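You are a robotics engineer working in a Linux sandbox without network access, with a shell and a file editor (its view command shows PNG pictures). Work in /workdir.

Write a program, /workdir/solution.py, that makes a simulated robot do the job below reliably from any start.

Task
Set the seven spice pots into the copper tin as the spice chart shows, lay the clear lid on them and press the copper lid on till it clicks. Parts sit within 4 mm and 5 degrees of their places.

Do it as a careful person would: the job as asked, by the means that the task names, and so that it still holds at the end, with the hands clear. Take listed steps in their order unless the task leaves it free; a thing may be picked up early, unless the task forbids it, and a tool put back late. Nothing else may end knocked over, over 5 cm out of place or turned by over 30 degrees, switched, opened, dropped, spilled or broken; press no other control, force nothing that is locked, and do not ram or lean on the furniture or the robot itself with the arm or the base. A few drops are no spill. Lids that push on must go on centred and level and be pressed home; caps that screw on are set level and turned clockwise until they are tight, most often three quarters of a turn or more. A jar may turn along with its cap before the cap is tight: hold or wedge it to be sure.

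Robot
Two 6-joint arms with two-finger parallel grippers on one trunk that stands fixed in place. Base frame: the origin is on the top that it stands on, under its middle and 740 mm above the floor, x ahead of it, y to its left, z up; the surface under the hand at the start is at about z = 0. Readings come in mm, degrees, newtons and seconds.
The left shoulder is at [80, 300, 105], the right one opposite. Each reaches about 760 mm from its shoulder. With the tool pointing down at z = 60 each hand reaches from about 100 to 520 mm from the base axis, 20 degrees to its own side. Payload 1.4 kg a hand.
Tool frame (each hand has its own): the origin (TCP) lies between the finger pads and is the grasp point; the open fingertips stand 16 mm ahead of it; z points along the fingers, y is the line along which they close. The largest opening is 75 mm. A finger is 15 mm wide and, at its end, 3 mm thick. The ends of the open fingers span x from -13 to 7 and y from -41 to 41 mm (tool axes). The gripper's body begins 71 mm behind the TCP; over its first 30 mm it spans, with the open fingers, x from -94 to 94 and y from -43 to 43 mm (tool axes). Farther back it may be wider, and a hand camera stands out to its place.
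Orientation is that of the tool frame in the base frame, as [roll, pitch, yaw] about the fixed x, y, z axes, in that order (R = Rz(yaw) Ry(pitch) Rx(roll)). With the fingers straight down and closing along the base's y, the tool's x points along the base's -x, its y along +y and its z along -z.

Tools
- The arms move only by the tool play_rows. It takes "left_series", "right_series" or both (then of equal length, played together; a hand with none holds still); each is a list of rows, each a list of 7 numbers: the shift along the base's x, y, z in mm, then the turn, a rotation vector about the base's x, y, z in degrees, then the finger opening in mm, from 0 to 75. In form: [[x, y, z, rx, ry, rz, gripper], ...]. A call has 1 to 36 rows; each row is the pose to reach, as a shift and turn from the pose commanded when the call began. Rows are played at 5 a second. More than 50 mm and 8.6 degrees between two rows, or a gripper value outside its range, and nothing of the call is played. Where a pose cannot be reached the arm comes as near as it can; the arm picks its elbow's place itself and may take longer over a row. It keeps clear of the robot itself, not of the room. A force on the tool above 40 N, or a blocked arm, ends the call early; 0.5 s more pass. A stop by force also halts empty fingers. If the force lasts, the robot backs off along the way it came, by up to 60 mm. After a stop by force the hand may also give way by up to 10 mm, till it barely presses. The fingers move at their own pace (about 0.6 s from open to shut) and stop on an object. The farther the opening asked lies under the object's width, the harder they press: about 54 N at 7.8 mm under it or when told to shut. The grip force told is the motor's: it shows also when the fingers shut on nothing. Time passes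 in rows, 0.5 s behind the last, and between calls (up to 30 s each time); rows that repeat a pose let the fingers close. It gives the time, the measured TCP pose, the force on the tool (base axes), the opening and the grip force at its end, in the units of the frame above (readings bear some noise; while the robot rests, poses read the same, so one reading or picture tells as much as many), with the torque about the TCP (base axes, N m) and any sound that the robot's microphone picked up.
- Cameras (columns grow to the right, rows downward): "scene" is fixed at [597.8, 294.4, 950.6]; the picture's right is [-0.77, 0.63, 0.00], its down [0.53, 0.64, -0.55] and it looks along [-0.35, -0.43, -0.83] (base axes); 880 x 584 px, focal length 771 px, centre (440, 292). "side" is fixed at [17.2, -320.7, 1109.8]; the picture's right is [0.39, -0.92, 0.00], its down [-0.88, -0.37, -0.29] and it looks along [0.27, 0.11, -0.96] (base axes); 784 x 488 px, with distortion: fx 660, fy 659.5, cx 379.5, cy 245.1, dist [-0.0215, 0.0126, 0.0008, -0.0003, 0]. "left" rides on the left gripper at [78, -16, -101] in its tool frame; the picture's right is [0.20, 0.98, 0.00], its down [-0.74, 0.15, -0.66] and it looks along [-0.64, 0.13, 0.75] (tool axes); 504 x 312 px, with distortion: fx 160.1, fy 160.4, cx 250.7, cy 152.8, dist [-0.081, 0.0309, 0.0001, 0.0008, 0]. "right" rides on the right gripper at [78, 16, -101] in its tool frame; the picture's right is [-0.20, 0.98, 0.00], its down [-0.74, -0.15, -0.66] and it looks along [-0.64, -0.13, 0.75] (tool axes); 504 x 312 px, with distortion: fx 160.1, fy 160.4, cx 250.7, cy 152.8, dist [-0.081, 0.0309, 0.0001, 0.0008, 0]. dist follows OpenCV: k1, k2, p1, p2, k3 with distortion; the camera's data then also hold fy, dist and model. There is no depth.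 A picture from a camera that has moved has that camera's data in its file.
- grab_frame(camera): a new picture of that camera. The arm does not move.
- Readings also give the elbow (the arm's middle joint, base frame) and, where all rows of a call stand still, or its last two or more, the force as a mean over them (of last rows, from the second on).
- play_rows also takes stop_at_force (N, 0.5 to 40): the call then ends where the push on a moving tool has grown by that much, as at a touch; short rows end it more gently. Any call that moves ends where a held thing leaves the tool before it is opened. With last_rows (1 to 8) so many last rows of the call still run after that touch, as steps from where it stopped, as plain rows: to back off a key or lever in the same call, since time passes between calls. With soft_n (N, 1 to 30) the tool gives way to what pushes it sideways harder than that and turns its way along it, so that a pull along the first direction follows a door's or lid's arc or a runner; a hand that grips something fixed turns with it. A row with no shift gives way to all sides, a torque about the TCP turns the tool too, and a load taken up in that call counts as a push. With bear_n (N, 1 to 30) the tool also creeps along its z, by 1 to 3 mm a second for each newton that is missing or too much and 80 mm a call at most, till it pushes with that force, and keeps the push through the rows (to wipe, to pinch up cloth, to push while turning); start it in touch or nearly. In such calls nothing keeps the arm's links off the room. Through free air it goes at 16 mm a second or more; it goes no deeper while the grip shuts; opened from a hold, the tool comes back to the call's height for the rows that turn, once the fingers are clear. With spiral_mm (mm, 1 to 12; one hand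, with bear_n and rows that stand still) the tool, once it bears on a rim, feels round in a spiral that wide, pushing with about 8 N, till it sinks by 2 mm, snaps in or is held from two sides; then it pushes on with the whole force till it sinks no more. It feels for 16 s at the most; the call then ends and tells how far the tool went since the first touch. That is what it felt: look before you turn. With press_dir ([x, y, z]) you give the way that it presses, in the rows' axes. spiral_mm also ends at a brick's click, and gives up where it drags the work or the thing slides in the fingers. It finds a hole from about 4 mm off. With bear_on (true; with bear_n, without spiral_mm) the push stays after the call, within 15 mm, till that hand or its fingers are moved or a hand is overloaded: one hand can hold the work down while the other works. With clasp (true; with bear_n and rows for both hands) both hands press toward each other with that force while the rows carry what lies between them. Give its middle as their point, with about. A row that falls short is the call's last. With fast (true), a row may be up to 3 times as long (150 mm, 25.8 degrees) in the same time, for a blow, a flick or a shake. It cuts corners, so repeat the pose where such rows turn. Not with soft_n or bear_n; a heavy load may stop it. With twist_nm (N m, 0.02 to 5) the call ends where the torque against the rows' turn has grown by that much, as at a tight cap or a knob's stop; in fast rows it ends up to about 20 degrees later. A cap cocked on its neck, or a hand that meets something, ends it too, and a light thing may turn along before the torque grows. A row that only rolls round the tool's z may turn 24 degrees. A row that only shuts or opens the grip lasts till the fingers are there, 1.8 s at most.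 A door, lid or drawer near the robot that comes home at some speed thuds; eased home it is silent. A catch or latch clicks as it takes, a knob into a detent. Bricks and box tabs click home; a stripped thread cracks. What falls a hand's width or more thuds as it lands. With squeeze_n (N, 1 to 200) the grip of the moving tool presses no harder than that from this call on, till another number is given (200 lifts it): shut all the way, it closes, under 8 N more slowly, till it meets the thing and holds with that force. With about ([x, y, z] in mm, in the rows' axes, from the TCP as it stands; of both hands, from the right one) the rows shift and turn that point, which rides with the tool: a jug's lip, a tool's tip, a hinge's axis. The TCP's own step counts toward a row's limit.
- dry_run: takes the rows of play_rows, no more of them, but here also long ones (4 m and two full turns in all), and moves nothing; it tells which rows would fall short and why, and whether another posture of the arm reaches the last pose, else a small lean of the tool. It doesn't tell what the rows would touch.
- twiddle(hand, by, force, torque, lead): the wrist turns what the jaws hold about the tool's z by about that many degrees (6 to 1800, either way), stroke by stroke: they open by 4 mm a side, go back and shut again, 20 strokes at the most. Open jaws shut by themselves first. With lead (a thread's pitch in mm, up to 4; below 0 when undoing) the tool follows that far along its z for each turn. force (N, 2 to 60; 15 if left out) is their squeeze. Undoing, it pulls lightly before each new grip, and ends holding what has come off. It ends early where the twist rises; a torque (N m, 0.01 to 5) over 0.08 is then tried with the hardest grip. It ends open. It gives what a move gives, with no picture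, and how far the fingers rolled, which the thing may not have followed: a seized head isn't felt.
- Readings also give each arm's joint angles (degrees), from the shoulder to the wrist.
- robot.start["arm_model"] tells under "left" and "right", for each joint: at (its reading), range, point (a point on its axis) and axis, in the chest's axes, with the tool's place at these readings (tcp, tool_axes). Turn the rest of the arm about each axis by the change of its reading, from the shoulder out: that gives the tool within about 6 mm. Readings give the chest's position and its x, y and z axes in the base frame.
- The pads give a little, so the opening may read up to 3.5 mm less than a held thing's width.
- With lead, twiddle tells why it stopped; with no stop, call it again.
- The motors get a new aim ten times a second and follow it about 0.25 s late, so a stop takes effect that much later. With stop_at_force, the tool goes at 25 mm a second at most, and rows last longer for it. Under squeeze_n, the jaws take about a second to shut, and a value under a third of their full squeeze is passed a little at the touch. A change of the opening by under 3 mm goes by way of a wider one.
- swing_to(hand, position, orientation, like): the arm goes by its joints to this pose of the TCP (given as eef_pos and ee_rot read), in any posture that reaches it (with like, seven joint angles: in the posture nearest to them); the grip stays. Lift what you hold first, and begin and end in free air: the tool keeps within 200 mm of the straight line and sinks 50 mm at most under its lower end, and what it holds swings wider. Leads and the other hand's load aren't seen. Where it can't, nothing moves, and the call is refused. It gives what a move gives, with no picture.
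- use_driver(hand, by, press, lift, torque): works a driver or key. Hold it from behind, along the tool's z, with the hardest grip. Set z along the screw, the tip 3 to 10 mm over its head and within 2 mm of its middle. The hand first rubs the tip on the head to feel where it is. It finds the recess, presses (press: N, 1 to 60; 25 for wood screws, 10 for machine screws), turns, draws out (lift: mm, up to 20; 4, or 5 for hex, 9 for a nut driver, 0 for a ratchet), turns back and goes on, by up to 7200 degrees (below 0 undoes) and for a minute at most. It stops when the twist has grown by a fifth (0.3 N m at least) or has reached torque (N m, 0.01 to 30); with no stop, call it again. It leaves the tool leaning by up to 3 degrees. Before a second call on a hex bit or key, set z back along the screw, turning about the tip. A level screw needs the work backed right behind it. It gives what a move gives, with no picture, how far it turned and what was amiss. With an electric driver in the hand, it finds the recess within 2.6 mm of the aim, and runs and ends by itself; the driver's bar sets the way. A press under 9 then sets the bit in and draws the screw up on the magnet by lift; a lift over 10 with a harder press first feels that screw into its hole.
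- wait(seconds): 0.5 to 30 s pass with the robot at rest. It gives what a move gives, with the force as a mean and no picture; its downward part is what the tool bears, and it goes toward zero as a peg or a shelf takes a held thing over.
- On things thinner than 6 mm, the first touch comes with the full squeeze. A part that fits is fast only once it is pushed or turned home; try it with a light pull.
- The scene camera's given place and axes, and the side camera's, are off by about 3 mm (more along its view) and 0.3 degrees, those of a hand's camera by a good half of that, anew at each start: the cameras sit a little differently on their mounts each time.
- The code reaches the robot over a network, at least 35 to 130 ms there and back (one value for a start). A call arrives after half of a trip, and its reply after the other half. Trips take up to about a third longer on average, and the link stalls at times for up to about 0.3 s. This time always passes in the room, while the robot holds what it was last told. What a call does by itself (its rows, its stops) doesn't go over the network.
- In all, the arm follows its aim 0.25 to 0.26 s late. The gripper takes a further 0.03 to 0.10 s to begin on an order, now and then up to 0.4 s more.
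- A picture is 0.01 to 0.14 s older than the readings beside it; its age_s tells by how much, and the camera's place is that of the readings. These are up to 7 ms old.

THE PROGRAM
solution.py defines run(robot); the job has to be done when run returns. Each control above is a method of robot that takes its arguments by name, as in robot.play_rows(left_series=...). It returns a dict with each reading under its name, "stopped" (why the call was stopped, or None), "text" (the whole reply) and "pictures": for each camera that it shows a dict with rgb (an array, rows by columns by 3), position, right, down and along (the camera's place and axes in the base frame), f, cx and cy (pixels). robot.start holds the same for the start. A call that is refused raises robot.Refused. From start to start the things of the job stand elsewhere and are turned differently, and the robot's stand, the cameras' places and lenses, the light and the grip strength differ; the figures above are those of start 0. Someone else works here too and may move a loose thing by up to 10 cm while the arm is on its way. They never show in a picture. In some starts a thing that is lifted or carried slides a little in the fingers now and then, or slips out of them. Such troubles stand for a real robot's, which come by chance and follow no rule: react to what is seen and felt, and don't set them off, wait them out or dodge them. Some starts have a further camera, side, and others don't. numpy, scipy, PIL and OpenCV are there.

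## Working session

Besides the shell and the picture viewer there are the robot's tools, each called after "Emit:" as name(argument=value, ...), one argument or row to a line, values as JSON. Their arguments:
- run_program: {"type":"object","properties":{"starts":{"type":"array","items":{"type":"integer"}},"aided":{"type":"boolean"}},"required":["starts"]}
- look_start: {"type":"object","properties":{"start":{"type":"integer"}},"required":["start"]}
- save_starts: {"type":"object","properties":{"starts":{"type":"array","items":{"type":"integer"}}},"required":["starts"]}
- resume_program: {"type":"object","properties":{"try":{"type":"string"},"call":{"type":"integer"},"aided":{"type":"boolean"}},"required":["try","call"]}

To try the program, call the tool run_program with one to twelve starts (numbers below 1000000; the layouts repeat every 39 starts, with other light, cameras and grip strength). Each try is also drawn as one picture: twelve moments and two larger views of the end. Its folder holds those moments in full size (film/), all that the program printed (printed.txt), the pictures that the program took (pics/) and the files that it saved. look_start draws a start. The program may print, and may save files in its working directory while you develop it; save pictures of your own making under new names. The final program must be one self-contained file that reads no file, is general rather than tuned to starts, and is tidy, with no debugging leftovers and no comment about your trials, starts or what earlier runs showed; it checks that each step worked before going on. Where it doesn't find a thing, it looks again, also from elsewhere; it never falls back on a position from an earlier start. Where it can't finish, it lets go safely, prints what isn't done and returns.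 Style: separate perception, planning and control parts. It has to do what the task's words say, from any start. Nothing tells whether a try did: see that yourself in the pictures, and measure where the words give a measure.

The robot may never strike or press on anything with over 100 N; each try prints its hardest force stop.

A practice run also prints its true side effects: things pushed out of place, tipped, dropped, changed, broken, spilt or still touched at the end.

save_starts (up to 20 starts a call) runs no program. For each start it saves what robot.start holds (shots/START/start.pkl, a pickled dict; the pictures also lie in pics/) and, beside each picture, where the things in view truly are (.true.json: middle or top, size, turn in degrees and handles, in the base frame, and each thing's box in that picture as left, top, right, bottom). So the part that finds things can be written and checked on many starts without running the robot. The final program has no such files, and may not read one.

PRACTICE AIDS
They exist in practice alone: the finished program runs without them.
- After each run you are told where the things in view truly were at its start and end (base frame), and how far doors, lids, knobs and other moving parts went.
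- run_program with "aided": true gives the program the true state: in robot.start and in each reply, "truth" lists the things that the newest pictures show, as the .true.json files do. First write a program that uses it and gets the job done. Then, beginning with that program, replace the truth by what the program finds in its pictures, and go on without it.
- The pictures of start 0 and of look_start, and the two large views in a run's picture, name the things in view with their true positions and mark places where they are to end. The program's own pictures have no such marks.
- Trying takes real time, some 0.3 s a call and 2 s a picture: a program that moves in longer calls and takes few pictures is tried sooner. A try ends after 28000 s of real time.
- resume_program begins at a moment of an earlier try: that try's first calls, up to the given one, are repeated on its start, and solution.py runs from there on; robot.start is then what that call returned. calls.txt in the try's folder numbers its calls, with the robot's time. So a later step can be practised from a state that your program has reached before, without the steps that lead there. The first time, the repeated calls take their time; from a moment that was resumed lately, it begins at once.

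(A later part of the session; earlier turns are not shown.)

```bash
cd /workdir/dev && cat p4.py
```

```text
# ======================================================================================
# The steps of the job
# ======================================================================================


class Job:
    ATTEMPTS = 14
    PUSHES = 4  # for each time that a pot is set down
    GUARD_FORCE = 16.0
    TOLERANCE = 3.8  # of a pot's place, seen from above
    PUSH_RANGE = (2.4, 15.0)  # a pot that stands this far from its place is pushed there

    # Where the hands look for the parts: (x, y toward the arm's own side).
    LOOKOUTS = ((300, 130), (170, 60), (400, 60), (330, 380))
    MORE_LOOKOUTS = ((170, 450), (300, 0), (420, 200), (200, 230), (420, 480), (290, 580),
                     (130, 140), (220, -100), (420, -100))

    def __init__(self, robot):
        self.robot = robot
        kinematics = {side: Kinematics(robot.start, side) for side in SIDES}
        self.scene = Scene(robot, Readings(robot.start), kinematics)
        self.planner = Planner(self.scene, kinematics)
        self.arms = {side: Arm(robot, side, self.scene, self.planner) for side in SIDES}
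        self.parked = set()
        self.pushes = dict.fromkeys(SHAPES, 0)
        self.to_do = [*CHART, CLEAR_LID, COPPER_LID]

    def carry_out(self):
        self.survey()
        for name in CHART:
            self.put_in_place(name)
            self.to_do.remove(name)
            self.check_pots()
        self.look_at(self.scene.frame(TIN)[:3, 3], height=110)
        self.check_pots()
        for name in (CLEAR_LID, COPPER_LID):
            self.scene.covered = set(self.scene.in_tin()) - set(self.to_do)
            self.put_in_place(name)
            self.to_do.remove(name)

    # ---- taking turns

    def use(self, side):
        """Clear the other arm out of the way and give this one."""
        for other in SIDES:
            if other != side:
                self.park(other)
        self.parked.discard(side)
        return self.arms[side]

    def park(self, side):
        if side not in self.parked:
            self.go_empty(self.arms[side], self.planner.parking(side))
            self.parked.add(side)

    @staticmethod
    def go_empty(arm, target, opening=WIDE_OPEN):
        if arm.hand()[2, 3] < TRAVEL_HEIGHT - 8:
            arm.move(above(arm.hand(), TRAVEL_HEIGHT))
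        arm.opening = opening
        arm.travel(target)

    # ---- finding things

    def sees(self, name, side):
        return name in self.scene.look(side) or name in self.scene.look(side)

    def look_at(self, point, side=None, height=135.0):
        views = {s: self.planner.viewpoint(s, point, height) for s in ([side] if side else SIDES)}
        side = min(views, key=lambda s: views[s][1] + (s in self.parked))
        hand, cost = views[side]
        if cost < 4:
            self.go_empty(self.use(side), hand)
            self.scene.look(side)

    def survey(self):
        """Find all parts, and see them from near by, which also calibrates both arms."""
        scene = self.scene
        for camera in scene.fixed_cameras:
            scene.study(camera, self.robot.start["pictures"][camera])
        for side, sign in SIDES.items():
            for x, y in self.LOOKOUTS:
                self.look_at((x, min(y * sign, self.planner.left_bound() - 150)), side)
        for name in SHAPES:
            if name in scene.known - scene.confirmed:
                self.look_at(scene.frame(name)[:3, 3])
        self.find(*SHAPES)

    def find(self, *names):
        """Look around till the places of these parts are known, first where they last were."""
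        scene = self.scene

        def wanted():
            return [name for name in names if name not in scene.known]

        sides = sorted(SIDES, key=lambda side: side in self.parked)
        stations = [(scene.last_seen[name], None, 125) for name in wanted() if name in scene.last_seen]
        stations += [((x, y * SIDES[side]), side, height)
                     for points, height in ((self.LOOKOUTS, 125), (self.MORE_LOOKOUTS, 110))
                     for side in sides for x, y in points]
        for count, station in enumerate(stations):
            if wanted():
                self.look_at(*station)
            for camera in scene.fixed_cameras:
                if wanted() and count % 3 == 0:
                    scene.look(camera)
        if wanted():
            raise Setback("not found: " + ", ".join(wanted()))

    # ---- checking

    def is_in_place(self, name, tolerance=TOLERANCE):
        if not self.scene.known >= {name, TIN}:
            return False
        if name == COPPER_LID and not any(self.clicked(arm) for arm in self.arms.values()):
            return False
        error = self.planner.way_home(name)
        tolerance, tilt = (tolerance, 4.0) if name in CHART else (5.0, 1.8)  # the tin centres a lid
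        return (np.linalg.norm(error[:2]) < tolerance and abs(error[2]) < 3
                and tilt_degrees(self.scene.frame(name)) < tilt)

    def needs_push(self, name):
        neat, near = (self.is_in_place(name, limit) for limit in self.PUSH_RANGE)
        return name in CHART and near and not neat and self.pushes[name] < self.PUSHES

    @staticmethod
    def clicked(arm):
        return "snap" in arm.heard or "click" in arm.heard

    def check_pots(self):
        """Go over the pots set so far, as the hand or a later pot may have shifted them."""
        placed = [name for name in CHART if name not in self.to_do]
        for _ in range(3):
            for name in placed:
                self.put_in_place(name)
            if all(map(self.is_in_place, placed)):
                return
        raise Setback("the pots do not stay in their places")

    # ---- moving one part

    def put_in_place(self, name):
        trouble = "it does not sit right"
        for _ in range(self.ATTEMPTS):
            self.find(name, TIN)
            push = self.needs_push(name) and self.planner.push(name)
            try:
                if push:
                    self.push_home(name, push)
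                elif self.is_in_place(name):
                    return
                elif self.pick_up(name).regrip:
                    self.put_aside()
                else:
                    self.set_down(name)
            except Setback as setback:
                trouble = str(setback)
                print(f"{name}: {trouble}")
                self.put_aside()
        if not self.is_in_place(name):
            raise Setback(f"{name}: {trouble}")

    def push_home(self, name, push):
        """Slide a pot to its place with the shut fingertips, watching it go."""
        scene, arm = self.scene, self.use(push.side)
        self.pushes[name] += 1

        def by_pot(hand, height=0.0):
            return pose(scene.frame(name)[:3, 3]) @ raised(hand, height)

        def step_down(height, lower):
            scene.look(arm.side)
            if (not scene.known >= {name, TIN} or level_gap(arm.hand(), by_pot(push.start)) > 15
                    or self.planner.way_home(name) @ push.direction < 1.2):
                return False
            arm.align(by_pot(push.start, height), FINGERTIP, 0.8)
            return arm.move(by_pot(push.start, lower), 5, stop_at_force=self.GUARD_FORCE)

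        self.go_empty(arm, by_pot(push.start, 45), opening=0)
        if step_down(45, 16) and step_down(16, 0):
            for _ in range(6):
                left = self.planner.way_home(name) @ push.direction
                goal = pose(left * push.direction) @ by_pot(push.touch)
                nearer = nudged(arm.hand(), 0.75 * twist_between(arm.hand(), goal))
                if left < 0.7 or not arm.move(nearer, 2, stop_at_force=self.GUARD_FORCE):
                    break
                scene.touch(name)
                scene.look(arm.side)
        arm.move(above(arm.hand(), TRAVEL_HEIGHT), 8)
        arm.set_opening(WIDE_OPEN)
        scene.look(arm.side)

    def approach(self, name):
        """Bring a hand over a part and see that it still stands there. Gives how to pick it."""
        scene = self.scene
        for _ in range(8):
            self.find(name, TIN)
            expected = scene.frame(name)
            pick = self.planner.pick(name)
            if pick is None:
                self.look_at(expected[:3, 3])
                break
            arm = self.use(pick.side)
            self.go_empty(arm, expected @ pick.hover, pick.opening)
            if not self.sees(name, pick.side):
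                scene.forget(name)
            elif self.planner.still_fits(name, pick, expected):
                if arm.can_reach(scene.frame(name) @ pick.grasp):
                    return pick
                self.planner.rule_out(pick.side, scene.frame(name) @ pick.grasp)
        raise Setback("found no way to get a hand to it")

    def pick_up(self, name):
        scene, pick = self.scene, self.approach(name)
        arm, way_up = self.arms[pick.side], twist_between(pick.grasp, pick.hover)
        poised = nudged(pick.grasp, way_up * 22 / max(way_up[2], 22))
        arm.move(scene.frame(name) @ poised)
        if not self.sees(name, pick.side) or level_gap(arm.hand(), scene.frame(name) @ poised) > 10:
            raise Setback("it is no longer under the hand")
        arm.align(scene.frame(name) @ poised, FINGERTIP, 2.0)
        grasp, hover = scene.frame(name) @ pick.grasp, scene.frame(name) @ pick.hover
        if (not arm.move(grasp, 5, stop_at_force=self.GUARD_FORCE)
                or arm.align(grasp, FINGERTIP, 1.0) > 4):
            self.planner.rule_out(pick.side, grasp)
            arm.move(hover)
            raise Setback("the fingers did not get down to it")
        arm.set_opening(0)
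        if abs(arm.width() - grip_width(SHAPES[name]) + 1.5) > 4:
            arm.set_opening(pick.opening)
            arm.move(hover)
            scene.forget(name)
            raise Setback("the fingers did not shut on it")
        scene.attach(name, pick.side)
        self.pushes[name] = 0
        lifted = nudged(arm.hand(), twist_between(grasp, hover))
        arm.move(raised(arm.hand(), 12), 6)
        arm.move(lifted, 10)
        self.watch_load(name)
        return pick

    def watch_load(self, name):
        """See that a part is still held, and how. Gives the names of the parts seen."""
        arm = self.arms[self.scene.holder[name]]
        if arm.width() < grip_width(SHAPES[name]) - 8:
            self.scene.forget(name)
            arm.move(above(raised(arm.hand(), 5), TRAVEL_HEIGHT))
            arm.set_opening(WIDE_OPEN)
            raise Setback("it slipped out of the fingers")
        return self.scene.look(arm.side)

    def set_down(self, name, spot=None):
        """Set a held part on a spot, or else in its place in the tin, and let go."""
        scene, shape = self.scene, SHAPES[name]
        arm = self.arms[scene.holder[name]]

        def target():
            return self.planner.aim(name) if spot is None else spot

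        def hand_at(height):
            return raised(target() @ stance @ scene.grip(name), height)

        stages = {CLEAR_LID: (12, 3), COPPER_LID: (15,)}.get(name, (48, 39, 20, 4))
        for _ in range(6):
            expected = target()
            stance, cost = self.planner.stance(name, expected, in_tin=spot is None)
            if np.isinf(cost):
                raise Setback("this grip does not reach its place")
            arm.travel(hand_at(carry_lift(shape, expected)), name)
            if TIN not in self.watch_load(name) and spot is None:
                self.find_tin_again(name)
            if level_gap(expected, target()) > 8:
                continue
            if not arm.can_reach(hand_at(0)):
                self.planner.rule_out(arm.side, hand_at(0))
                continue
            if self.lower(name, hand_at, stages if spot is None else (5,)):
                if name != COPPER_LID or spot is not None:
                    arm.move(hand_at(0 if name in CHART else -1), 3, stop_at_force=self.GUARD_FORCE)
                    return self.let_go(name)
                if self.press_home(arm, hand_at):
                    return self.let_go(name)
            arm.move(raised(arm.hand(), carry_lift(shape, scene.frame(name))), 8)
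            self.watch_load(name)
        raise Setback("it does not go into its place")

    def lower(self, name, hand_at, stages):
        """Bring a held part down through these heights, with a look and a correction at each."""
        arm = self.arms[self.scene.holder[name]]
        for height in stages:
            unhindered = arm.move(hand_at(height), 5, stop_at_force=self.GUARD_FORCE)
            self.watch_load(name)
            on_course = TIN in self.scene.known and level_gap(arm.hand(), hand_at(height)) < 8
            if not (unhindered and on_course):
                return False
            foot = np.linalg.inv(self.scene.grip(name)) @ [0, 0, -SHAPES[name].height, 1]
            arm.align(hand_at(height), foot[:3], 1.0)
        return True

    def press_home(self, arm, hand_at):
        """Seat the copper lid over the tin's rim and press. Gives whether it clicked."""
        arm.heard = ""
        arm.move(hand_at(-1), 2, stop_at_force=8)
        on_rim = arm.hand()[2, 3] > hand_at(4.5)[2, 3]
        arm.bear_down(28, **({"spiral_mm": 4} if on_rim else {}))
        if not self.clicked(arm) and arm.hand()[2, 3] < hand_at(1)[2, 3]:
            arm.move(raised(arm.hand(), -6), 1, stop_at_force=10)
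        arm.bear_down(2)
        return self.clicked(arm)

    def find_tin_again(self, name):
        """The tin did not show under a held part: unless that hides it, look for it."""
        scene = self.scene
        self.watch_load(name)
        for camera in (scene.holder[name], *scene.fixed_cameras):
            if TIN not in scene.known:
                scene.look(camera)
        if TIN not in scene.known:
            raise Setback("the tin is not where it was")

    def let_go(self, name):
        arm = self.arms[self.scene.holder[name]]
        self.scene.detach(name)
        arm.set_opening(grip_width(SHAPES[name]) + (8 if name in CHART else 15))
        arm.move(raised(arm.hand(), 22), 5)
        arm.opening = WIDE_OPEN
        arm.move(above(raised(arm.hand(), 20), TRAVEL_HEIGHT))
        self.sees(name, arm.side)

    def put_aside(self):
        """Set whatever is held down on a free spot, or failing that on what lies under it."""
        scene = self.scene
        for name, side in list(scene.holder.items()):
            for spot in self.planner.stopovers(name)[:3]:
                try:
                    if name in scene.holder:
                        self.set_down(name, spot)
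                except Setback as setback:
                    print(f"{name}: {setback}")
            if name in scene.holder:
                arm = self.arms[side]
                depth = scene.frame(name)[2, 3] - SHAPES[name].height
                arm.move(raised(arm.hand(), -depth), 4, stop_at_force=8)
                self.let_go(name)

    def withdraw(self):
        self.put_aside()
        for side in SIDES:
            self.park(side)


def run(robot):
    job = Job(robot)
    try:
        job.carry_out()
    except (Setback, robot.Refused) as trouble:
        print(f"Stopped, {trouble}. Not done: {', '.join(job.to_do)}.")
    finally:
        job.withdraw()
```

```bash
cd /workdir/dev && sed -n 1,330p p1.py
```

```text
# ======================================================================================
# Perception: rims in one picture
# ======================================================================================


class View:
    """A picture with its lens. Points are given together with the camera's pose."""

    def __init__(self, picture):
        self.rgb = picture["rgb"].astype(np.float32)
        axes = np.stack([picture[key] for key in ("right", "down", "along")], 1)
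        self.nominal = pose(picture["position"], Rotation.from_matrix(axes).as_matrix())
        self.focal = np.array([picture["f"], picture.get("fy", picture["f"])])
        self.centre = np.array([picture["cx"], picture["cy"]]) - 0.5
        self.distortion = picture.get("dist", np.zeros(5))
        self.free = np.zeros(self.rgb.shape[:2], np.float32)
        self.free[3:-3, 3:-3] = 1
        self.plain = {c: np.ascontiguousarray(self.rgb[..., c]) for c in (RED, BLUE)}
        self.smooth = {c: np.log(cv2.GaussianBlur(layer, (0, 0), 0.7) + 12)
                       for c, layer in self.plain.items()}

    def project(self, camera, points):
        local = (points - camera[:3, 3]) @ camera[:3, :3]
        depth = np.maximum(local[..., 2], 0.35 * np.hypot(local[..., 0], local[..., 1]) + 1e-6)
        x, y = local[..., 0] / depth, local[..., 1] / depth
        k1, k2, p1, p2, k3 = self.distortion
        r2 = x * x + y * y
        gain = 1 + r2 * (k1 + r2 * (k2 + r2 * k3)) + 2 * (p1 * y + p2 * x)
        return np.stack([x * gain + p2 * r2, y * gain + p1 * r2], -1) * self.focal + self.centre

    def hide(self, camera, corners):
        """Mark what a convex body covers as unusable."""
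        hull = cv2.convexHull(self.project(camera, corners).round().astype(np.int32))
        cv2.fillConvexPoly(self.free, hull, 0)
        cv2.polylines(self.free, [hull], True, 0, 7)

    @staticmethod
    def sample(image, pixels):
        grid = pixels.reshape(-1, pixels.shape[-2], 2).astype(np.float32)
        values = cv2.remap(image, grid, None, cv2.INTER_LINEAR, borderMode=cv2.BORDER_REPLICATE)
        return values.reshape(pixels.shape[:-1] + image.shape[2:])

    def shows(self, pixels):
        return self.sample(self.free, pixels) > 0.99

    def edge_offsets(self, channel, pixels, normals, kinds, reach, faint=False):
        """How far along each normal the contour lies (px), and whether it is there at all."""
        step, border = 0.25, 12
        offsets = np.arange(-reach / step - border, reach / step + border + 1) * step
        profiles = self.sample(self.plain[channel],
                               pixels[:, None] + offsets[:, None] * normals[:, None])
        slope = ndimage.gaussian_filter1d(profiles, 3, axis=1, order=1) / step
        crest = -np.gradient(slope, step, axis=1)
        line = np.hypot(np.abs(crest) if faint else np.maximum(crest, 0), (0.6 if faint else 0.4) * slope)
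        response = np.where(kinds[:, None] == RIDGE, line, -kinds[:, None] * slope)
        best = response[:, border:-border].argmax(1) + border
        before, peak, after = (response[np.arange(len(best)), best + k] for k in (-1, 0, 1))
        threshold = (0.7 if faint else 1.0) * (1.0 + 0.015 * profiles.mean(1))
        found = (peak > np.maximum(before, after)) & (peak > threshold)
        fraction = (after - before) / np.maximum(2 * (2 * peak - before - after), 1e-6)
        return offsets[best] + step * np.clip(fraction, -1, 1), found


def unobstructed(points, eye, blockers):
    """Which points can be seen from the eye past the given (shape, frame) parts."""
    clear = np.ones(len(points), bool)
    margin = 2.5
    for shape, frame in blockers:
        inverse = np.linalg.inv(frame)
        local, origin = transform(inverse, points), transform(inverse, eye[None])
        slopes = (origin - local)[:, :2] / np.maximum((origin - local)[:, 2:], 1)
        radii = np.array([
            np.linalg.norm(local[:, :2] + slopes * np.maximum(level - local[:, 2:], 0), axis=1)
            for level in (0, -shape.height / 2, -shape.height)])
        blocked = (radii.min(0) < shape.radius + margin) & (
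            (radii[0] > shape.hole - margin) | (radii.max(0) > shape.radius - margin))
        clear &= ~(blocked & (local[:, 2] < -4))
    return clear


def robust_step(jacobian, offsets, scale, prior_information, prior_offset):
    """Least squares that discounts outliers; gives the step and the samples' weights."""
    step = np.zeros(jacobian.shape[1])
    for _ in range(6):
        weights = 1 / (1 + ((offsets - jacobian @ step) / scale) ** 2)
        step = np.linalg.solve(jacobian.T @ (jacobian * weights[:, None]) + prior_information,
                               jacobian.T @ (weights * offsets) + prior_information @ prior_offset)
    return step, weights


@dataclass
class Sighting:
    state: np.ndarray  # the best fit
    measured: np.ndarray  # what the picture alone says
    noise: np.ndarray  # covariance of that
    support: float  # share of the visible contour that was found
    visible: float  # share of the contour that is in view


class RimFinder:
    """Finds one part's rim in a view."""

    STEPS = np.diag([0.05, 0.05, 0.05, 1e-3, 1e-3])
    RIM_INFORMATION = 50.0  # of a whole rim, in 1/px^2: errors along a rim go together

    def __init__(self, view, camera, name, blockers=()):
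        self.view, self.camera, self.name, self.blockers = view, camera, name, blockers
        self.shape, self.faint = SHAPES[name], name == PALE
        count = 48 if self.shape is POT_SHAPE else 120 // len(self.shape.contours)
        self.outward = np.tile(spokes(count), (len(self.shape.contours), 1))
        radii, depths, self.kinds = np.repeat(self.shape.contours, count, axis=0).T
        self.points = self.outward * radii[:, None] - np.outer(depths, [0, 0, 1])

    def pixels(self, states, points):
        return self.view.project(self.camera, transform(rim_frame(states), points))

    def outline(self, state):
        """The contour's pixels, their outward normals and which of them are in view."""
        pixels, ahead, out = self.pixels(state, np.stack([
            self.points, self.points + 0.1 * np.cross([0, 0, 1], self.outward),
            self.points + 0.1 * self.outward]))
        normals = unit((ahead - pixels)[:, ::-1] * [1, -1] + 1e-12)
        normals *= np.sign(((out - pixels) * normals).sum(1))[:, None]
        clear = unobstructed(transform(rim_frame(state), self.points), self.camera[:3, 3],
                             self.blockers)
        return pixels, normals, self.view.shows(pixels) & clear

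    def in_view(self, state):
        """Share of the rim that should show; none when seen at too flat an angle."""
        if unit(self.camera[:3, 3] - state[:3]) @ rim_frame(state)[:3, 2] < 0.36:
            return 0.0
        return self.outline(state)[2].mean()

    def pixel_size(self, state):
        return np.linalg.norm(self.camera[:3, 3] - state[:3]) / self.view.focal[0]

    def has_colour(self, state, shaded=False, tolerance=22.0):
        """Whether the colour tells this part from the others or, if shaded, at least fits it."""
        inner, outer, depth = self.shape.swatch
        patch = np.vstack([spokes(16) * r for r in np.linspace(inner, outer, 4)]) - [0, 0, depth]
        pixels = self.pixels(state, patch)
        usable = self.view.shows(pixels) & unobstructed(
            transform(rim_frame(state), patch), self.camera[:3, 3], self.blockers)
        if usable.sum() < 6:
            return False
        red, green, blue = np.log(np.median(self.view.sample(self.view.rgb, pixels)[usable], 0) + 10)
        colour = np.array([red - green, green - blue, green])
        if shaded:
            mean, spread = COLOURS[self.name]
            return (((colour - mean) / spread * [0.8, 0.7, 0.4]) ** 2).sum() < tolerance
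        misfit = {name: (((colour - mean) / spread) ** 2).sum()
                  for name, (mean, spread) in COLOURS.items() if SHAPES[name] is self.shape}
        return misfit[self.name] < tolerance and min(misfit, key=misfit.get) == self.name

    def candidates(self, height):
        """States at which the picture, laid flat at that height, shows a ring of this size."""
        cell = 1.5 if self.shape is POT_SHAPE else 2.5
        x, y = np.meshgrid(*(np.arange(low - 90, high + 90, cell) for low, high in WORK_AREA))
        pixels = self.view.project(self.camera, np.stack([x, y, np.full_like(x, height)], -1))
        along_y, along_x = np.gradient(self.view.sample(self.view.smooth[self.shape.channel], pixels))
        gradient = (along_x + 1j * along_y) * self.view.shows(pixels)
        grain = gradient ** 2 / (np.abs(gradient) ** 2 + (0.02 * cell) ** 2)
        span = np.arange(-int(self.shape.radius / cell) - 3, int(self.shape.radius / cell) + 4)
        around = (span[None] + 1j * span[:, None]) * cell
        band = sum(np.exp(-0.5 * ((np.abs(around) - contour[0]) / cell) ** 2)
                   for contour in self.shape.contours)
        kernel = band / band.sum() * np.exp(2j * np.angle(around))
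        score = sum(cv2.filter2D(part(grain).astype(np.float32), -1, part(kernel).astype(np.float32))
                    for part in (np.real, np.imag))
        (near, far), (right, left) = WORK_AREA
        peaks = ((score == ndimage.maximum_filter(score, 15)) & (score > 0.17)
                 & (x > near) & (x < far) & (y > right) & (y < left))
        order = np.argsort(-score[peaks])[:25]
        return [np.array([px, py, height, 0, 0]) for px, py in zip(x[peaks][order], y[peaks][order])]

    def fit(self, guess, covariance):
        """The rim near a guess, or None if it is not there."""
        prior = np.linalg.inv(covariance)
        nearest = self._refine(guess, guess, prior)
        if nearest and nearest.support > 0.9:
            return nearest
        searched = self._refine(self._search(guess, covariance), guess, prior)
        better = searched and (not nearest or searched.support > nearest.support + 0.03)
        return searched if better else nearest

    def _refine(self, state, guess, prior):
        """Draw a state onto the contour points around it."""
        worth = self.RIM_INFORMATION * (0.12 if self.faint else 1.0) / len(self.points)
        for reach in (3.0, 2.0, 1.5):
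            pixels, normals, visible = self.outline(state)
            offsets, found = self.view.edge_offsets(self.shape.channel, pixels, normals,
                                                    self.kinds, reach, self.faint)
            found &= visible
            if found.sum() < 10:
                return None
            moves = self.pixels(state + self.STEPS, self.points) - pixels
            jacobian = ((moves * normals).sum(-1).T / np.diag(self.STEPS))[found]
            step, weights = robust_step(jacobian, offsets[found], 0.35 * reach,
                                        prior / worth, guess - state)
            residuals = offsets[found] - jacobian @ step
            state = state + step
        support = (np.abs(residuals) < 0.8).sum() / visible.sum()
        if support < 0.55:
            return None
        information = worth * jacobian.T @ (jacobian * weights[:, None])
        noise = np.linalg.inv(information + np.diag([1e-5, 1e-5, 1e-5, 0.1, 0.1]))
        measured = state + noise @ (worth * jacobian.T @ (weights * residuals))
        return Sighting(state, measured, noise, support, visible.mean())

    def _search(self, guess, covariance):
        """Random search, narrowing round by round, for the state that shows the best rim."""
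        rng = np.random.default_rng(0)
        root = np.linalg.cholesky(covariance)
        whiten = np.linalg.inv(root)
        some = slice(None, None, 2)
        points, kinds = self.points[some], self.kinds[some]
        image = self.view.smooth[self.shape.channel]
        spread = np.abs(self.pixels(guess + root.T, points) - self.pixels(guess, points))
        count = int(np.clip(80 * np.median(spread.max((0, 2))) ** 2, 200, 4000))
        leaders = guess[None]
        for width, gap in ((1.2, 4.0), (0.5, 3.0), (0.25, 2.5), (0.12, 2.0), (0.06, 2.0)):
            normals, visible = (a[some] for a in self.outline(leaders[0])[1:])
            states = leaders[rng.integers(len(leaders), size=count)]
            states = np.vstack([leaders, states + width * rng.normal(size=(count, 5)) @ root.T])
            pixels = self.pixels(states, points)
            inner, middle, outer = (self.view.sample(image, pixels + k * gap * normals)
                                    for k in (-1, 0, 1))
            ridge = (np.tanh((middle - inner) / 0.12) + np.tanh((middle - outer) / 0.12)) / 2
            if self.faint:
                ridge = np.maximum(ridge, 0.4 * np.tanh(np.abs(inner - outer) / 0.2))
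            response = np.where(kinds == RIDGE, ridge, np.tanh(kinds * (inner - outer) / 0.3))
            score = (response * visible * self.view.shows(pixels)).mean(1)
            score -= 0.006 * (((states - guess) @ whiten.T) ** 2).sum(1)
            leaders = states[np.argsort(-score)[:8]]
            count = max(150, count // 3)
        return leaders[0]


# ======================================================================================
# Perception: the estimate of the whole scene
# ======================================================================================


class Belief:
    """A Kalman filter over named blocks of numbers."""

    def __init__(self):
        self.mean, self.covariance, self.blocks = np.zeros(0), np.zeros((0, 0)), {}

    def __getitem__(self, key):
        return self.mean[self.blocks[key]].copy()

    def reset(self, key, mean, spread):
        if key not in self.blocks:
            self.blocks[key] = slice(len(self.mean), len(self.mean) + len(spread))
            self.mean = np.pad(self.mean, (0, len(spread)))
            self.covariance = np.pad(self.covariance, (0, len(spread)))
        self.fade(key, 0.0, spread)
        self.mean[self.blocks[key]] = mean

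    def loosen(self, key, spread):
        block = self.blocks[key]
        self.covariance[block, block] += np.diag(np.square(spread))

    def fade(self, key, kept, spread):
        """Let a block drift back toward zero with the given spread."""
        block = self.blocks[key]
        self.mean[block] *= kept
        self.covariance[block] *= kept
        self.covariance[:, block] *= kept
        self.loosen(key, np.sqrt(1 - kept ** 2) * np.asarray(spread))

    def select(self, key):
        """The matrix that picks a block out of the whole."""
        return np.eye(len(self.mean))[self.blocks[key]]

    def spread(self, jacobian):
        return jacobian @ self.covariance @ jacobian.T

    def surprise(self, jacobian, innovation, noise):
        return innovation @ np.linalg.solve(self.spread(jacobian) + noise, innovation)

    def update(self, jacobian, innovation, noise):
        cross = self.covariance @ jacobian.T
        gain = cross @ np.linalg.inv(jacobian @ cross + noise)
        self.mean += gain @ innovation
        self.covariance -= gain @ cross.T
        self.covariance = (self.covariance + self.covariance.T) / 2


class Calibration:
    """Where the hands and cameras truly are, given the readings.

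    An arm's error is made of its joints' zero offsets, their play, their sag under the hand's
    weight and the seat of its base. Each camera also sits a little off on its mount.
    """

    OFFSETS = (0.015, 0.015, 0.02, 0.04, 0.03, 0.045)
    PLAY = np.array([0.0012, 0.0012, 0.0018, 0.0035, 0.0045, 0.004])
    SAG = (0.0, 0.005, 0.0, 0.02, 0.035, 0.0)
    BASE = (5.0, 5.0, 4.0, 0.012, 0.015, 0.01)
    HAND_MOUNT = (2.0, 2.0, 2.0, 0.004, 0.004, 0.004)
    SEEN_MOUNT = (0.4, 0.3, 0.4, 0.002, 0.002, 0.002)
    FIXED_MOUNT = (4.0, 4.0, 4.0, 0.006, 0.006, 0.006)

    def __init__(self, belief, readings, arms, pictures):
        self.belief, self.readings, self.arms = belief, readings, arms
        self._angles = {side: readings.angles(side) for side in SIDES}
        self._seats = {}
        for name in pictures:
            belief.reset((name, "mount"), 0, self.HAND_MOUNT if name in SIDES else self.FIXED_MOUNT)
        for side in SIDES:
            belief.reset((side, "offsets"), 0, self.OFFSETS)
            belief.reset((side, "play"), 0, self.PLAY)
            belief.reset((side, "sag"), self.SAG, np.full(6, 0.012))
            belief.reset((side, "base"), 0, self.BASE)
            self._seat_camera(side, View(pictures[side]))

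    def _seat_camera(self, side, view):
        """Learn how a hand's camera sits from the outline of the open fingers in its picture."""
        seat = self._seats[side] = np.linalg.inv(self.readings.hand(side)) @ view.nominal
        ends = FINGER_OUTLINE.copy()
        ends[..., 1] += np.sign(ends[..., 1]) * (self.readings.opening(side) - WIDE_OPEN) / 2
        edges = mirrored(side, np.linspace(ends[:, 0], ends[:, 1], 14, axis=1))
        points = edges.reshape(-1, 3)
        tangents = unit(np.gradient(view.project(seat, edges), axis=1)).reshape(-1, 2)
        normals = tangents[:, ::-1] * [-1, 1] * SIDES[side]
        prior, twist = np.diag(np.power(self.HAND_MOUNT, -2)), np.zeros(6)
        for reach in (7, 3, 2):
            camera = nudged(seat, twist)
```

```bash
cd /workdir/dev && sed -n 330,625p p1.py
```

```text
            camera = nudged(seat, twist)
            pixels = view.project(camera, points)
            offsets, found = view.edge_offsets(RED, pixels, normals, np.full(len(pixels), RISE), reach)
            moves = [view.project(nudged(camera, step), points) - pixels for step in np.eye(6) / 1e3]
            jacobian = 1e3 * (moves * normals).sum(-1).T
            step, weights = robust_step(jacobian[found], offsets[found], 0.3 * reach, prior, -twist)
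            twist += step
        if weights.sum() > 0.55 * len(points):
            self.belief.reset((side, "mount"), twist, self.SEEN_MOUNT)

    def _effects(self, side, angles):
        """For each kind of error, the matrix to the twist by which the hand is off its reading."""
        tcp, axes, points = self.arms[side].forward(angles)
        arms = tcp[..., None, :] - points
        joints = np.swapaxes(np.concatenate([np.cross(axes, arms), axes], -1), -1, -2)
        weight_at = (points + 0.25 * axes * (arms * axes).sum(-1, keepdims=True))[..., 5:, :]
        torques = (axes * np.cross(weight_at - points, [0, 0, -1])).sum(-1) / 300
        base = np.eye(6) + np.zeros_like(joints)
        base[..., :3, 3:] = -skew(arms[..., 0, :])
        return {(side, "offsets"): joints, (side, "play"): joints,
                (side, "sag"): joints * torques[..., None, :], (side, "base"): base}

    def _error(self, side, angles):
        return sum(effect @ self.belief[key] for key, effect in self._effects(side, angles).items())

    def note_motion(self, side):
        """The play in the joints changes as the arm moves."""
        angles = self.readings.angles(side)
        travel = np.linalg.norm(angles - self._angles[side])
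        self.belief.fade((side, "play"), 0.93 * np.exp(-travel / 0.6), self.PLAY)
        self._angles[side] = angles

    def note_load_change(self, side):
        self.belief.loosen((side, "play"), 1.5 * self.PLAY)

    def hand(self, side):
        return nudged(self.readings.hand(side), self._error(side, self.readings.angles(side)))

    def reading_for(self, side, hands, rounds=3):
        """The poses that the arm reads when its hand truly has the given ones."""
        readings = hands
        for _ in range(rounds):
            readings = nudged(hands, -self._error(side, self.arms[side].inverse(readings)[0]))
        return readings

    def camera_in_hand(self, side):
        """A hand camera's pose in the hand frame, and the matrix from the belief to its twist."""
        key = (side, "mount")
        return nudged(self._seats[side], self.belief[key]), self.belief.select(key)

    def camera(self, name, view):
        """A camera's pose in the base frame, and the matrix from the belief to its twist."""
        if name not in SIDES:
            return (nudged(view.nominal, self.belief[name, "mount"]),
                    self.belief.select((name, "mount")))
        hand = self.hand(name)
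        local, mount = self.camera_in_hand(name)
        lever = np.eye(6)
        lever[:3, 3:] = -skew(hand[:3, :3] @ local[:3, 3])
        effects = self._effects(name, self.readings.angles(name))
        arm = lever @ sum(effect @ self.belief.select(key) for key, effect in effects.items())
        return hand @ local, arm + np.kron(np.eye(2), hand[:3, :3]) @ mount


def apparent_motion(state, eye):
    """Matrix from a camera's twist to the change that this seems to make in a part's state."""
    axis = np.r_[state[3:], 1]
    result = np.zeros((5, 6))
    result[:3, :3] = -np.eye(3)
    result[:3, 3:] = skew(state[:3] - eye)
    result[3:, 3:] = np.c_[np.eye(2), -state[3:]] @ skew(axis)
    return result


class Scene:
    """The parts as last seen. A held part is kept in the frame of the hand that holds it."""

    CREEP = np.array([0.12, 0.12, 0.02, 2e-4, 2e-4])  # of a standing part between pictures
    SHOVE = np.array([3.0, 3.0, 0.5, 0.004, 0.004])  # of a standing part that was touched
    HELD_CREEP = np.array([0.15, 0.05, 0.15, 0.003, 0.001])
    SLIP = np.array([2.5, 0.5, 2.5, 0.08, 0.02])
    FLAT = np.array([0.3, 0.002, 0.002])  # height and slopes of a part that stands flat
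    VIEW_DOUBT = np.array([0, 0, 2.5, 0.02, 0.02])  # what a camera's own error adds to these
    SURPRISE = 24.0

    def __init__(self, robot, readings, arms):
        self.robot, self.readings = robot, readings
        self.fixed_cameras = [name for name in robot.start["pictures"] if name not in SIDES]
        self.belief = Belief()
        self.calibration = Calibration(self.belief, readings, arms, robot.start["pictures"])
        for name in SHAPES:
            self.belief.reset(name, 0, np.ones(5))
        self.known = set()
        self.confirmed = set()  # seen from near by
        self.covered = set()  # may be hidden by a lid, and so never count as lost
        self.holder = {}
        self.last_seen = {}
        self._settled = set()
        self._misses = dict.fromkeys(SHAPES, 0)

    # ---- what is known

    def frame(self, name):
        frame = rim_frame(self.belief[name])
        return self.calibration.hand(self.holder[name]) @ frame if name in self.holder else frame

    def grip(self, name):
        """The pose of the hand in the frame of the part that it holds."""
        return np.linalg.inv(rim_frame(self.belief[name]))

    def missing(self):
        return [name for name in SHAPES if name not in self.known]

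    def parts(self, but=()):
        return [(SHAPES[name], self.frame(name)) for name in SHAPES
                if name in self.known and name not in but]

    def in_tin(self):
        """The parts that stand where the tin was last seen."""
        return [name for name in SHAPES if name in self.known and name not in (TIN, *self.holder)
                and level_gap(self.frame(name), self.frame(TIN)) < TIN_SHAPE.radius]

    # ---- what the robot does to it

    def forget(self, name):
        if name in self.known:
            self.last_seen[name] = self.frame(name)[:3, 3]
        for names in (self.known, self.confirmed, self._settled):
            names.discard(name)
        self.holder.pop(name, None)
        self._misses[name] = 0

    def attach(self, name, side):
        """The fingers have shut on a part, which centres it between them."""
        state = rim_state(np.linalg.inv(self.calibration.hand(side)) @ self.frame(name))
        self.belief.reset(name, state * [1, 0, 1, 1, 0], [0.8, 0.4, 0.8, 0.015, 0.01])
        self.holder[name] = side
        self._settled.discard(name)
        self.calibration.note_load_change(side)

    def touch(self, name):
        """The fingers may have shifted a part and its neighbours."""
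        for other in self.known:
            reach = SHAPES[name].radius + SHAPES[other].radius + 10
            if level_gap(self.frame(name), self.frame(other)) < reach:
                self.belief.loosen(other, self.SHOVE * (0.7 if other == name else 0.3))

    def detach(self, name):
        """The fingers have let go of a part, which settles level."""
        self.touch(name)
        level = rim_state(self.frame(name)) * [1, 1, 1, 0, 0]
        self.belief.reset(name, level, [1.2, 1.2, 2.5, 0.015, 0.015])
        self.calibration.note_load_change(self.holder.pop(name))

    # ---- looking

    def look(self, camera):
        """Take a picture and learn from it. Gives the names of the parts seen."""
        return self.study(camera, self.robot.grab_frame(camera=camera)["pictures"][camera])

    def study(self, camera, picture):
        view = View(picture)
        if camera in SIDES:
            self.calibration.note_motion(camera)
            self._hide_gripper(camera, view)
        for name in self.known:
            self.belief.loosen(name, self.HELD_CREEP if name in self.holder else self.CREEP)
        held = [name for name, side in self.holder.items() if side == camera]
        largest_first = sorted(self.known - set(self.holder), key=lambda name: np.linalg.norm(
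            self.belief[name][:3] - view.nominal[:3, 3]) / SHAPES[name].radius)
        seen = {name for name in held + largest_first if self._track(name, camera, view)}
        if len(seen.intersection(self.in_tin())) >= 2:
            self._misses[TIN] = 0
        seen |= self._discover(camera, view)
        for name in CHART:
            if name in self.confirmed and name not in self._settled and name not in self.holder:
                self._settle(name)
        return seen

    def _hide_gripper(self, side, view):
        camera = self.calibration.camera_in_hand(side)[0]
        view.hide(camera, PALM)
        for sign in (1, -1):
            for heights in (FINGER_SECTIONS[:2, 0], FINGER_SECTIONS[1:, 0]):
                view.hide(camera, finger_points(self.readings.opening(side), heights, sign))

    def _finder(self, name, camera, view):
        """A finder for a part, and the matrix from the belief to the part's apparent state."""
        if name in self.holder:
            (frame, twist), blockers = self.calibration.camera_in_hand(camera), []
        else:
            (frame, twist), blockers = self.calibration.camera(camera, view), self.parts(but=[name])
        jacobian = self.belief.select(name) + apparent_motion(self.belief[name], frame[:3, 3]) @ twist
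        return RimFinder(view, frame, name, blockers), jacobian

    def _track(self, name, camera, view):
        """Look for a part where it should be. One that is twice not there counts as lost."""
        finder, jacobian = self._finder(name, camera, view)
        guess = self.belief[name]
        in_view = finder.in_view(guess)
        if in_view < 0.35:
            return False
        inside = name in self.in_tin()
        in_doubt = inside and (TIN not in self.known or self._misses[TIN] > 0)
        near = camera in SIDES and finder.pixel_size(guess) < 2.0
        jump = self.SLIP if name in self.holder else self.SHOVE
        sighting = finder.fit(guess, self.belief.spread(jacobian) + np.diag(jump ** 2))
        familiar = name in self.confirmed and not in_doubt
        if not (sighting and (name in self.holder or finder.has_colour(sighting.state, familiar))):
            excused = (name in self.holder or name in self.covered or in_doubt
                       or (inside and name in CHART and finder.has_colour(guess, shaded=True)))
            if near and in_view > 0.55 and not excused:
                self._misses[name] += 1
                if self._misses[name] >= 2 or name not in self.confirmed:
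                    self.forget(name)
            return False
        innovation = sighting.measured - guess
        if self.belief.surprise(jacobian, innovation, sighting.noise) > self.SURPRISE:
            if sighting.support < 0.7 or sighting.visible < 0.5:
                return False
            self.belief.loosen(name, 2 * jump)
        self.belief.update(jacobian, innovation, sighting.noise)
        self._misses[name] = 0
        if near and sighting.visible > 0.55:
            self.confirmed.add(name)
        return True

    def _discover(self, camera, view):
        """Search the whole view for the parts whose place is not known."""
        found, candidates = set(), {}
        for name in self.missing():
            shape = SHAPES[name]
            finder = self._finder(name, camera, view)[0]
            if shape not in candidates:
                candidates[shape] = finder.candidates(shape.height + BOARD_TOP - 3 * (name in CHART))
            rings = [ring for ring in candidates[shape] if finder.pixel_size(ring) < 2.6
                     and finder.has_colour(ring, tolerance=40.0) and finder.in_view(ring) > 0.6]
            best, best_support = None, 0.62 if finder.faint else 0.75
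            for ring in rings[:3]:
                for rank, (guess, spread) in enumerate(self._stances(name, ring, finder.camera)):
                    sighting = finder.fit(guess, np.diag(spread ** 2 + self.VIEW_DOUBT ** 2))
                    if (sighting and sighting.support - 0.15 * rank > best_support
                            and sighting.visible > 0.6 and finder.has_colour(sighting.state)):
                        best, best_support = (sighting, guess, spread), sighting.support - 0.15 * rank
            if best:
                self._admit(name, camera, view, *best)
                found.add(name)
        return found

    def _stances(self, name, ring, camera):
        """How a part seen as this ring may stand, as (state, spread), the likeliest way first."""

        def at_height(height):
            eye = camera[:3, 3]
            return np.r_[eye + (ring[:3] - eye) * (height - eye[2]) / (ring[2] - eye[2]), 0, 0]

        askew = (ring, np.array([5, 5, 6, 0.2, 0.12]))
        surfaces = self._surfaces(name, ring)
        if len(surfaces) > 1:
            return [askew]
        return [(at_height(surfaces[0] + SHAPES[name].height), np.r_[4, 4, self.FLAT]), askew]

    def _surfaces(self, name, state):
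        """Heights of what a part at this spot may stand on."""
        if name not in CHART:
            return [BOARD_TOP]
        if TIN in self.known and level_gap(rim_frame(state), self.frame(TIN)) < TIN_SHAPE.radius:
            return [BOARD_TOP + TIN_FLOOR]
        near, far = BOARD_EDGE_BAND
        return [0.0] * int(state[0] < far) + [BOARD_TOP] * int(state[0] > near)

    def _admit(self, name, camera, view, sighting, stance, spread):
        """Take a newly found part into the belief. What stood in the tin has moved with it."""
        contents, before = self.in_tin() if name == TIN else [], self.belief[name]
        self.belief.reset(name, np.r_[sighting.state[:2], stance[2:]], np.r_[50, 50, spread[2:]])
        self.belief.update(self._finder(name, camera, view)[1],
                           sighting.measured - self.belief[name], sighting.noise)
        for other in contents:
            shifted = self.belief[other] + (self.belief[name] - before) * [1, 1, 0, 0, 0]
            self.belief.reset(other, shifted, 1.5 * self.SHOVE)
        self.known.add(name)

    def _settle(self, name):
        """A pot that looks about level, at about the height of a surface, stands flat on it."""
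        standing = self.belief.select(name)[2:]
        if tilt_degrees(self.frame(name)) > 7 or self.belief.spread(standing)[0, 0] > 2.2 ** 2:
            return
        for surface in self._surfaces(name, self.belief[name]):
            innovation = [surface + POT_SHAPE.height, 0, 0] - self.belief[name][2:]
            if abs(innovation[0]) < 4:
                if self.belief.surprise(standing, innovation, np.diag(self.FLAT ** 2)) > 9:
                    self.belief.loosen(name, [2, 2, 3, 0.1, 0.1])
                self.belief.update(standing, innovation, np.diag(self.FLAT ** 2))
                self._settled.add(name)
```

```bash
cd /workdir/dev && cat t3.py && cat tail.py && cat watchdog.py && cat ev.py && cat ed.py
```

```text
from t1 import *
exec(open('p2.py').read())
def truth_scene(s):
    d,T=load(s); sc,rd=mk(d)
    for n in SHAPES:
        t=T[TN[n]]; sh=SHAPES[n]; a=np.radians(t['tilt']); ax=np.array([-np.sin(a),0,np.cos(a)])
        sc.belief.reset(n,np.r_[t['centre']-ax*(sh.knob-sh.height)/2,ax[:2]/ax[2]],np.ones(5)); sc.known.add(n)
    return sc,Planner(sc,sc.calibration.arms)
def sethand(sc,side,h):
    r=sc.calibration.reading_for(side,h); d=sc.readings.reply=dict(sc.readings.reply)
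    d[side+'_eef_pos']=r[:3,3]; d[side+'_ee_rot']=Rotation.from_matrix(r[:3,:3]@TOOL_TO_HAND).as_euler('xyz',degrees=True); d[side+'_joint angles']=np.insert(np.degrees(sc.calibration.arms[side].inverse(r)[0]),2,0)
def bad(pl,side,a,b,n=None):
    C=pl.scene.calibration; path=np.array(pl.route(side,a,b,n)); return int(np.isinf(pl.posture_cost(side,path)).sum())
if __name__=='__main__':
  for s in eval(sys.argv[1]):
    sc,pl=truth_scene(s); o=f'{s}:'; t=time.time(); at={k:pl.parking(k) for k in SIDES}
    for n in [*CHART,CLEAR_LID,COPPER_LID]:
        for k in range(3):
            p=pl.pick(n); f=sc.frame(n)
            if p is None: o+=f' {n[:3]} NONE'; break
            tw=twist_between(f@p.grasp,f@p.hover); sh=np.linalg.norm(tw[:2])
            x=f' {n[:3]} {p.side[0]}{np.degrees(np.arcsin(p.grasp[2,0])):.0f}/{p.cost:.1f}'
            if sh>1 or abs(tw[5])>.01: x+=f'[h{sh:.0f},{np.degrees(tw[5]):.0f}]'
            if np.isinf(pl.posture_cost(p.side,nudged(f@p.grasp,np.outer(np.linspace(0,1,9),tw))).max()): x+='!hover'
            if b:=bad(pl,p.side,at[p.side],f@p.hover): x+=f'!come{b}'
            sethand(sc,p.side,f@p.grasp); sc.attach(n,p.side); sethand(sc,p.side,f@p.hover)
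            tg=pl.stopovers(n)[0] if p.regrip else pl.aim(n); st,c=pl.stance(n,tg,not p.regrip); h=tg@st@sc.grip(n); up=raised(h,carry_lift(SHAPES[n],tg))
            if b:=bad(pl,p.side,f@p.hover,up,n): x+=f'!way{b}'
            at={k:pl.parking(k) for k in SIDES}; at[p.side]=above(raised(h,42),102)
            gs=[pl.clearance(h[None],hand_points(w),but=[n])[0] for w in (55.6,71.6)]
            if n in CHART and (gs[1]<1.2 or st[2,3]>3 or p.regrip): x+=f'(^{st[2,3]:.0f} g{gs[0]:.1f},{gs[1]:.1f})'
            if p.regrip: x+=f'>{tg[:2,3].astype(int)}c{c:.1f}>'
            if p.cost>3 or '(' in x or '[' in x or '!' in x or k: o+=x
            sc.holder.pop(n); sc.belief.reset(n,rim_state(tg),np.ones(5))
            if not p.regrip: break
    print(o,round(time.time()-t),flush=True)


# ---------------- DEV ONLY
import pickle as _pk, time as _tm, traceback as _tb
np.set_printoptions(precision=1,suppress=True,linewidth=220)
_TN={TIN:'copper spice tin',CLEAR_LID:'clear inner lid',COPPER_LID:'copper window lid',**{n:n+' pot' for n in CHART}}
_F=None
def _log(*a): print(*a,file=_F,flush=True)
class _Rec:
    def __init__(s,r): s.r=r; s.start=r.start; s.Refused=r.Refused; s.log=[]; s.truth={}
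    def __getattr__(s,k):
        def f(**kw):
            o=getattr(s.r,k)(**kw); s.log.append((k,kw,o))
            s.truth.update({t['name']:t for t in o.get('truth',[])})
            if k=='play_rows':
                h='left' if 'left_series' in kw else 'right'; r=kw[h+'_series']
                ex=[l.split(';')[0][:110] for l in o['text'].split('\n') if not l.startswith(('left_','right_','chest','clock','stops so')) and 'allow a turn' not in l]
                _log(f'  {len(s.log)} t{o["clock"]} {h[0]} n{len(r)}',np.array(r[-1]),*[f'{a[:4]}{b}' for a,b in kw.items() if 'series' not in a and a!='press_dir'],o[h+'_eef_pos'],'F',o[h+'_ft_force'],'w',o[h+'_gripper_width'],ex or '')
            if k=='dry_run' and 'short' in o['text']: _log('DRY',len(s.log),o['text'][:150])
            return o
        return f
def _wrap(cls,n,fn):
    o=getattr(cls,n); setattr(cls,n,lambda s,*a,**k:fn(o,s,*a,**k))
def _study(o,s,cam,p):
    k0=set(s.known); r=o(s,cam,p); x=''
    for n in s.holder: x+=f' held {s.belief[n]*[1,1,1,57,57]} off {s.frame(n)[:3,3]-place_of(n,s.frame(TIN))[:3,3]} tilt {tilt_degrees(s.frame(n)):.1f}'
    T=s.robot.truth
    for n in s.holder:
        if _TN[n] in T and _TN[TIN] in T:
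            f=s.frame(n); sh=SHAPES[n]; c=f[:3,3]+f[:3,2]*(sh.knob-sh.height)/2-s.frame(TIN)[:3,3]+[0,0,23]
            x+=f' ERR {c-(np.array(T[_TN[n]]["centre"])-T[_TN[TIN]]["centre"])} ttilt {T[_TN[n]]["tilt"]}'
    _log(f'  {len(s.robot.log)} look {cam}',','.join(sorted(n[:3] for n in r)),*([f'LOST {k0-s.known}'] if k0-s.known else []),*[f'NEW {n} {s.belief[n]*[1,1,1,57,57]}' for n in s.known-k0],x); return r
def _plan(o,s,n):
    p=o(s,n)
    if p is None: _log('PLAN none',n); return p
    g=s.scene.frame(n)@p.grasp
    _log('PLAN',n,s.scene.belief[n]*[1,1,1,57,57],p.side,f'cost {p.cost:.1f} lean {np.degrees(np.arcsin(p.grasp[2,0])):.0f} open {p.opening:.0f} q',np.degrees(s.arms[p.side].inverse(g)[0]).round(),'via'*int(p.regrip)); return p
def _offs(s): return ' '.join(f'{n[:3]}{s.frame(n)[:3,3]-place_of(n,s.frame(TIN))[:3,3]}' for n in s.in_tin())
def _letgo(o,j,n,*a,**k):
    r=o(j,n,*a,**k); _log('LETGO',n,_offs(j.scene),'tin',j.scene.belief[TIN][:3]); return r
def _terr(j,n):
    T=j.robot.truth
    return (np.array(T[_TN[n]]['centre'])-place_of(n,pose(T[_TN[TIN]]['centre']))[:3,3])[:2] if _TN[n] in T and _TN[TIN] in T else ''
def _push(o,j,n,p):
    a=f'PUSH {n} {p.side} dir {p.direction[:2]} est {-j.planner.way_home(n)[:2]} true {_terr(j,n)}'; o(j,n,p); _log(a,f'=> est {-j.planner.way_home(n)[:2]} true {_terr(j,n)}')
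def _stance(o,s,n,t,in_tin):
    r,c=o(s,n,t,in_tin)
    if __import__('sys')._getframe(2).f_code.co_name=='set_down':
        h=(t@r@s.scene.grip(n))[None]; _log('STANCE',n,f'head {np.degrees(np.arctan2(r[1,0],r[0,0])):.0f} up {r[2,3]:.0f} tip {tilt_degrees(r):.0f} gaps',np.array([s.clearance(h,hand_points(grip_width(SHAPES[n])+w),[n])[0] for w in (0,RELEASE_GAP)]),'tip',transform(s.scene.grip(n),FINGERTIP[None])[0],f'cost {c:.1f}')
    return r,c
def _init(o,j,r):
    o(j,r); global _J; _J=j
_wrap(Scene,'study',_study);_wrap(Planner,'pick',_plan);_wrap(Job,'push_home',_push);_wrap(Planner,'stance',_stance);_wrap(Job,'let_go',_letgo);_wrap(Job,'__init__',_init)
_sb=Setback.__init__
Setback.__init__=lambda s,*a:(_log('SETBACK',*a),_sb(s,*a))[1]
_run=run
def run(robot):
    global _F
    _arm_watchdog(_LIMIT); _F=open('log.txt','w'); r=_Rec(robot); t=_tm.time()
    try: _run(r)
    except BaseException: print(_tb.format_exc()[-400:])
    _sg.alarm(0)
    _log('END',_offs(_J.scene))
    _log('mount',*[_J.scene.belief[s,'mount'][:3] for s in SIDES])
    print(f'real {_tm.time()-t:.0f} cpu {_tm.process_time():.0f}')
    if type(robot).__name__!='Replay':
        for k,kw,o in r.log:
            for p in o.get('pictures',{}).values(): p['rgb']=None
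        _pk.dump((dict(robot.start),r.log),open('log.pkl','wb'))
import signal as _sg, threading as _th, os as _os
def _arm_watchdog(sec):
    def _boom(*a): raise SystemExit('WATCHDOG')
    try:
        _sg.signal(_sg.SIGALRM,_boom); _sg.alarm(int(sec))
    except Exception as e: print('no alarm',e)
    t=_th.Timer(sec+20,lambda:_os._exit(3)); t.daemon=True; t.start()
# summary of a batch from logs
import sys,glob,re,pickle,numpy as np
np.set_printoptions(precision=1,suppress=True,linewidth=200)
B={'salt':None,'fennel':-90,'chilli':-30,'turmeric':30,'cumin':90,'dry mango':150,'mustard':-150}
for d in sorted(glob.glob(f'/workdir/runs/{int(sys.argv[1]):03d}_*')):
    try: start,log=pickle.load(open(d+'/log.pkl','rb'))
    except Exception: print(d,'no log'); continue
    T={}
    for k,kw,o in log: T.update({t['name']:t for t in o.get('truth',[])})
    o=d.split('_')[-1]
    if T:
        c=np.array(T['copper spice tin']['centre'])
        e=[np.linalg.norm(T[n+' pot']['centre'][:2]-c[:2]-(0 if b is None else 58.2*np.array([np.cos(np.radians(b)),np.sin(np.radians(b))]))) for n,b in B.items()]
        o+=f' err {np.array(e)}'
    print(o); last=''
    for l in open(d+'/log.txt'):
        m=re.match(r'  (\d+) ',l)
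        if m: last=m[1]
        if l.startswith(('SETB','DRY','PLAN none','PUSH','STANCE mus')) or 'via' in l: print('   ',last,l.strip()[:130])
        elif 'LOST' in l: print('   ',last,re.search(r'LOST \{.*?\}',l)[0])
        elif l.rstrip().endswith(("']",'"]')) and 'stop8' not in l and 'held thing' not in l: print('   ',last,l[l.index(' F '):].strip()[:150])
def sub(f,a,b):
    s=open(f).read(); assert s.count(a)==1,(f,s.count(a),a); open(f,'w').write(s.replace(a,b))
```

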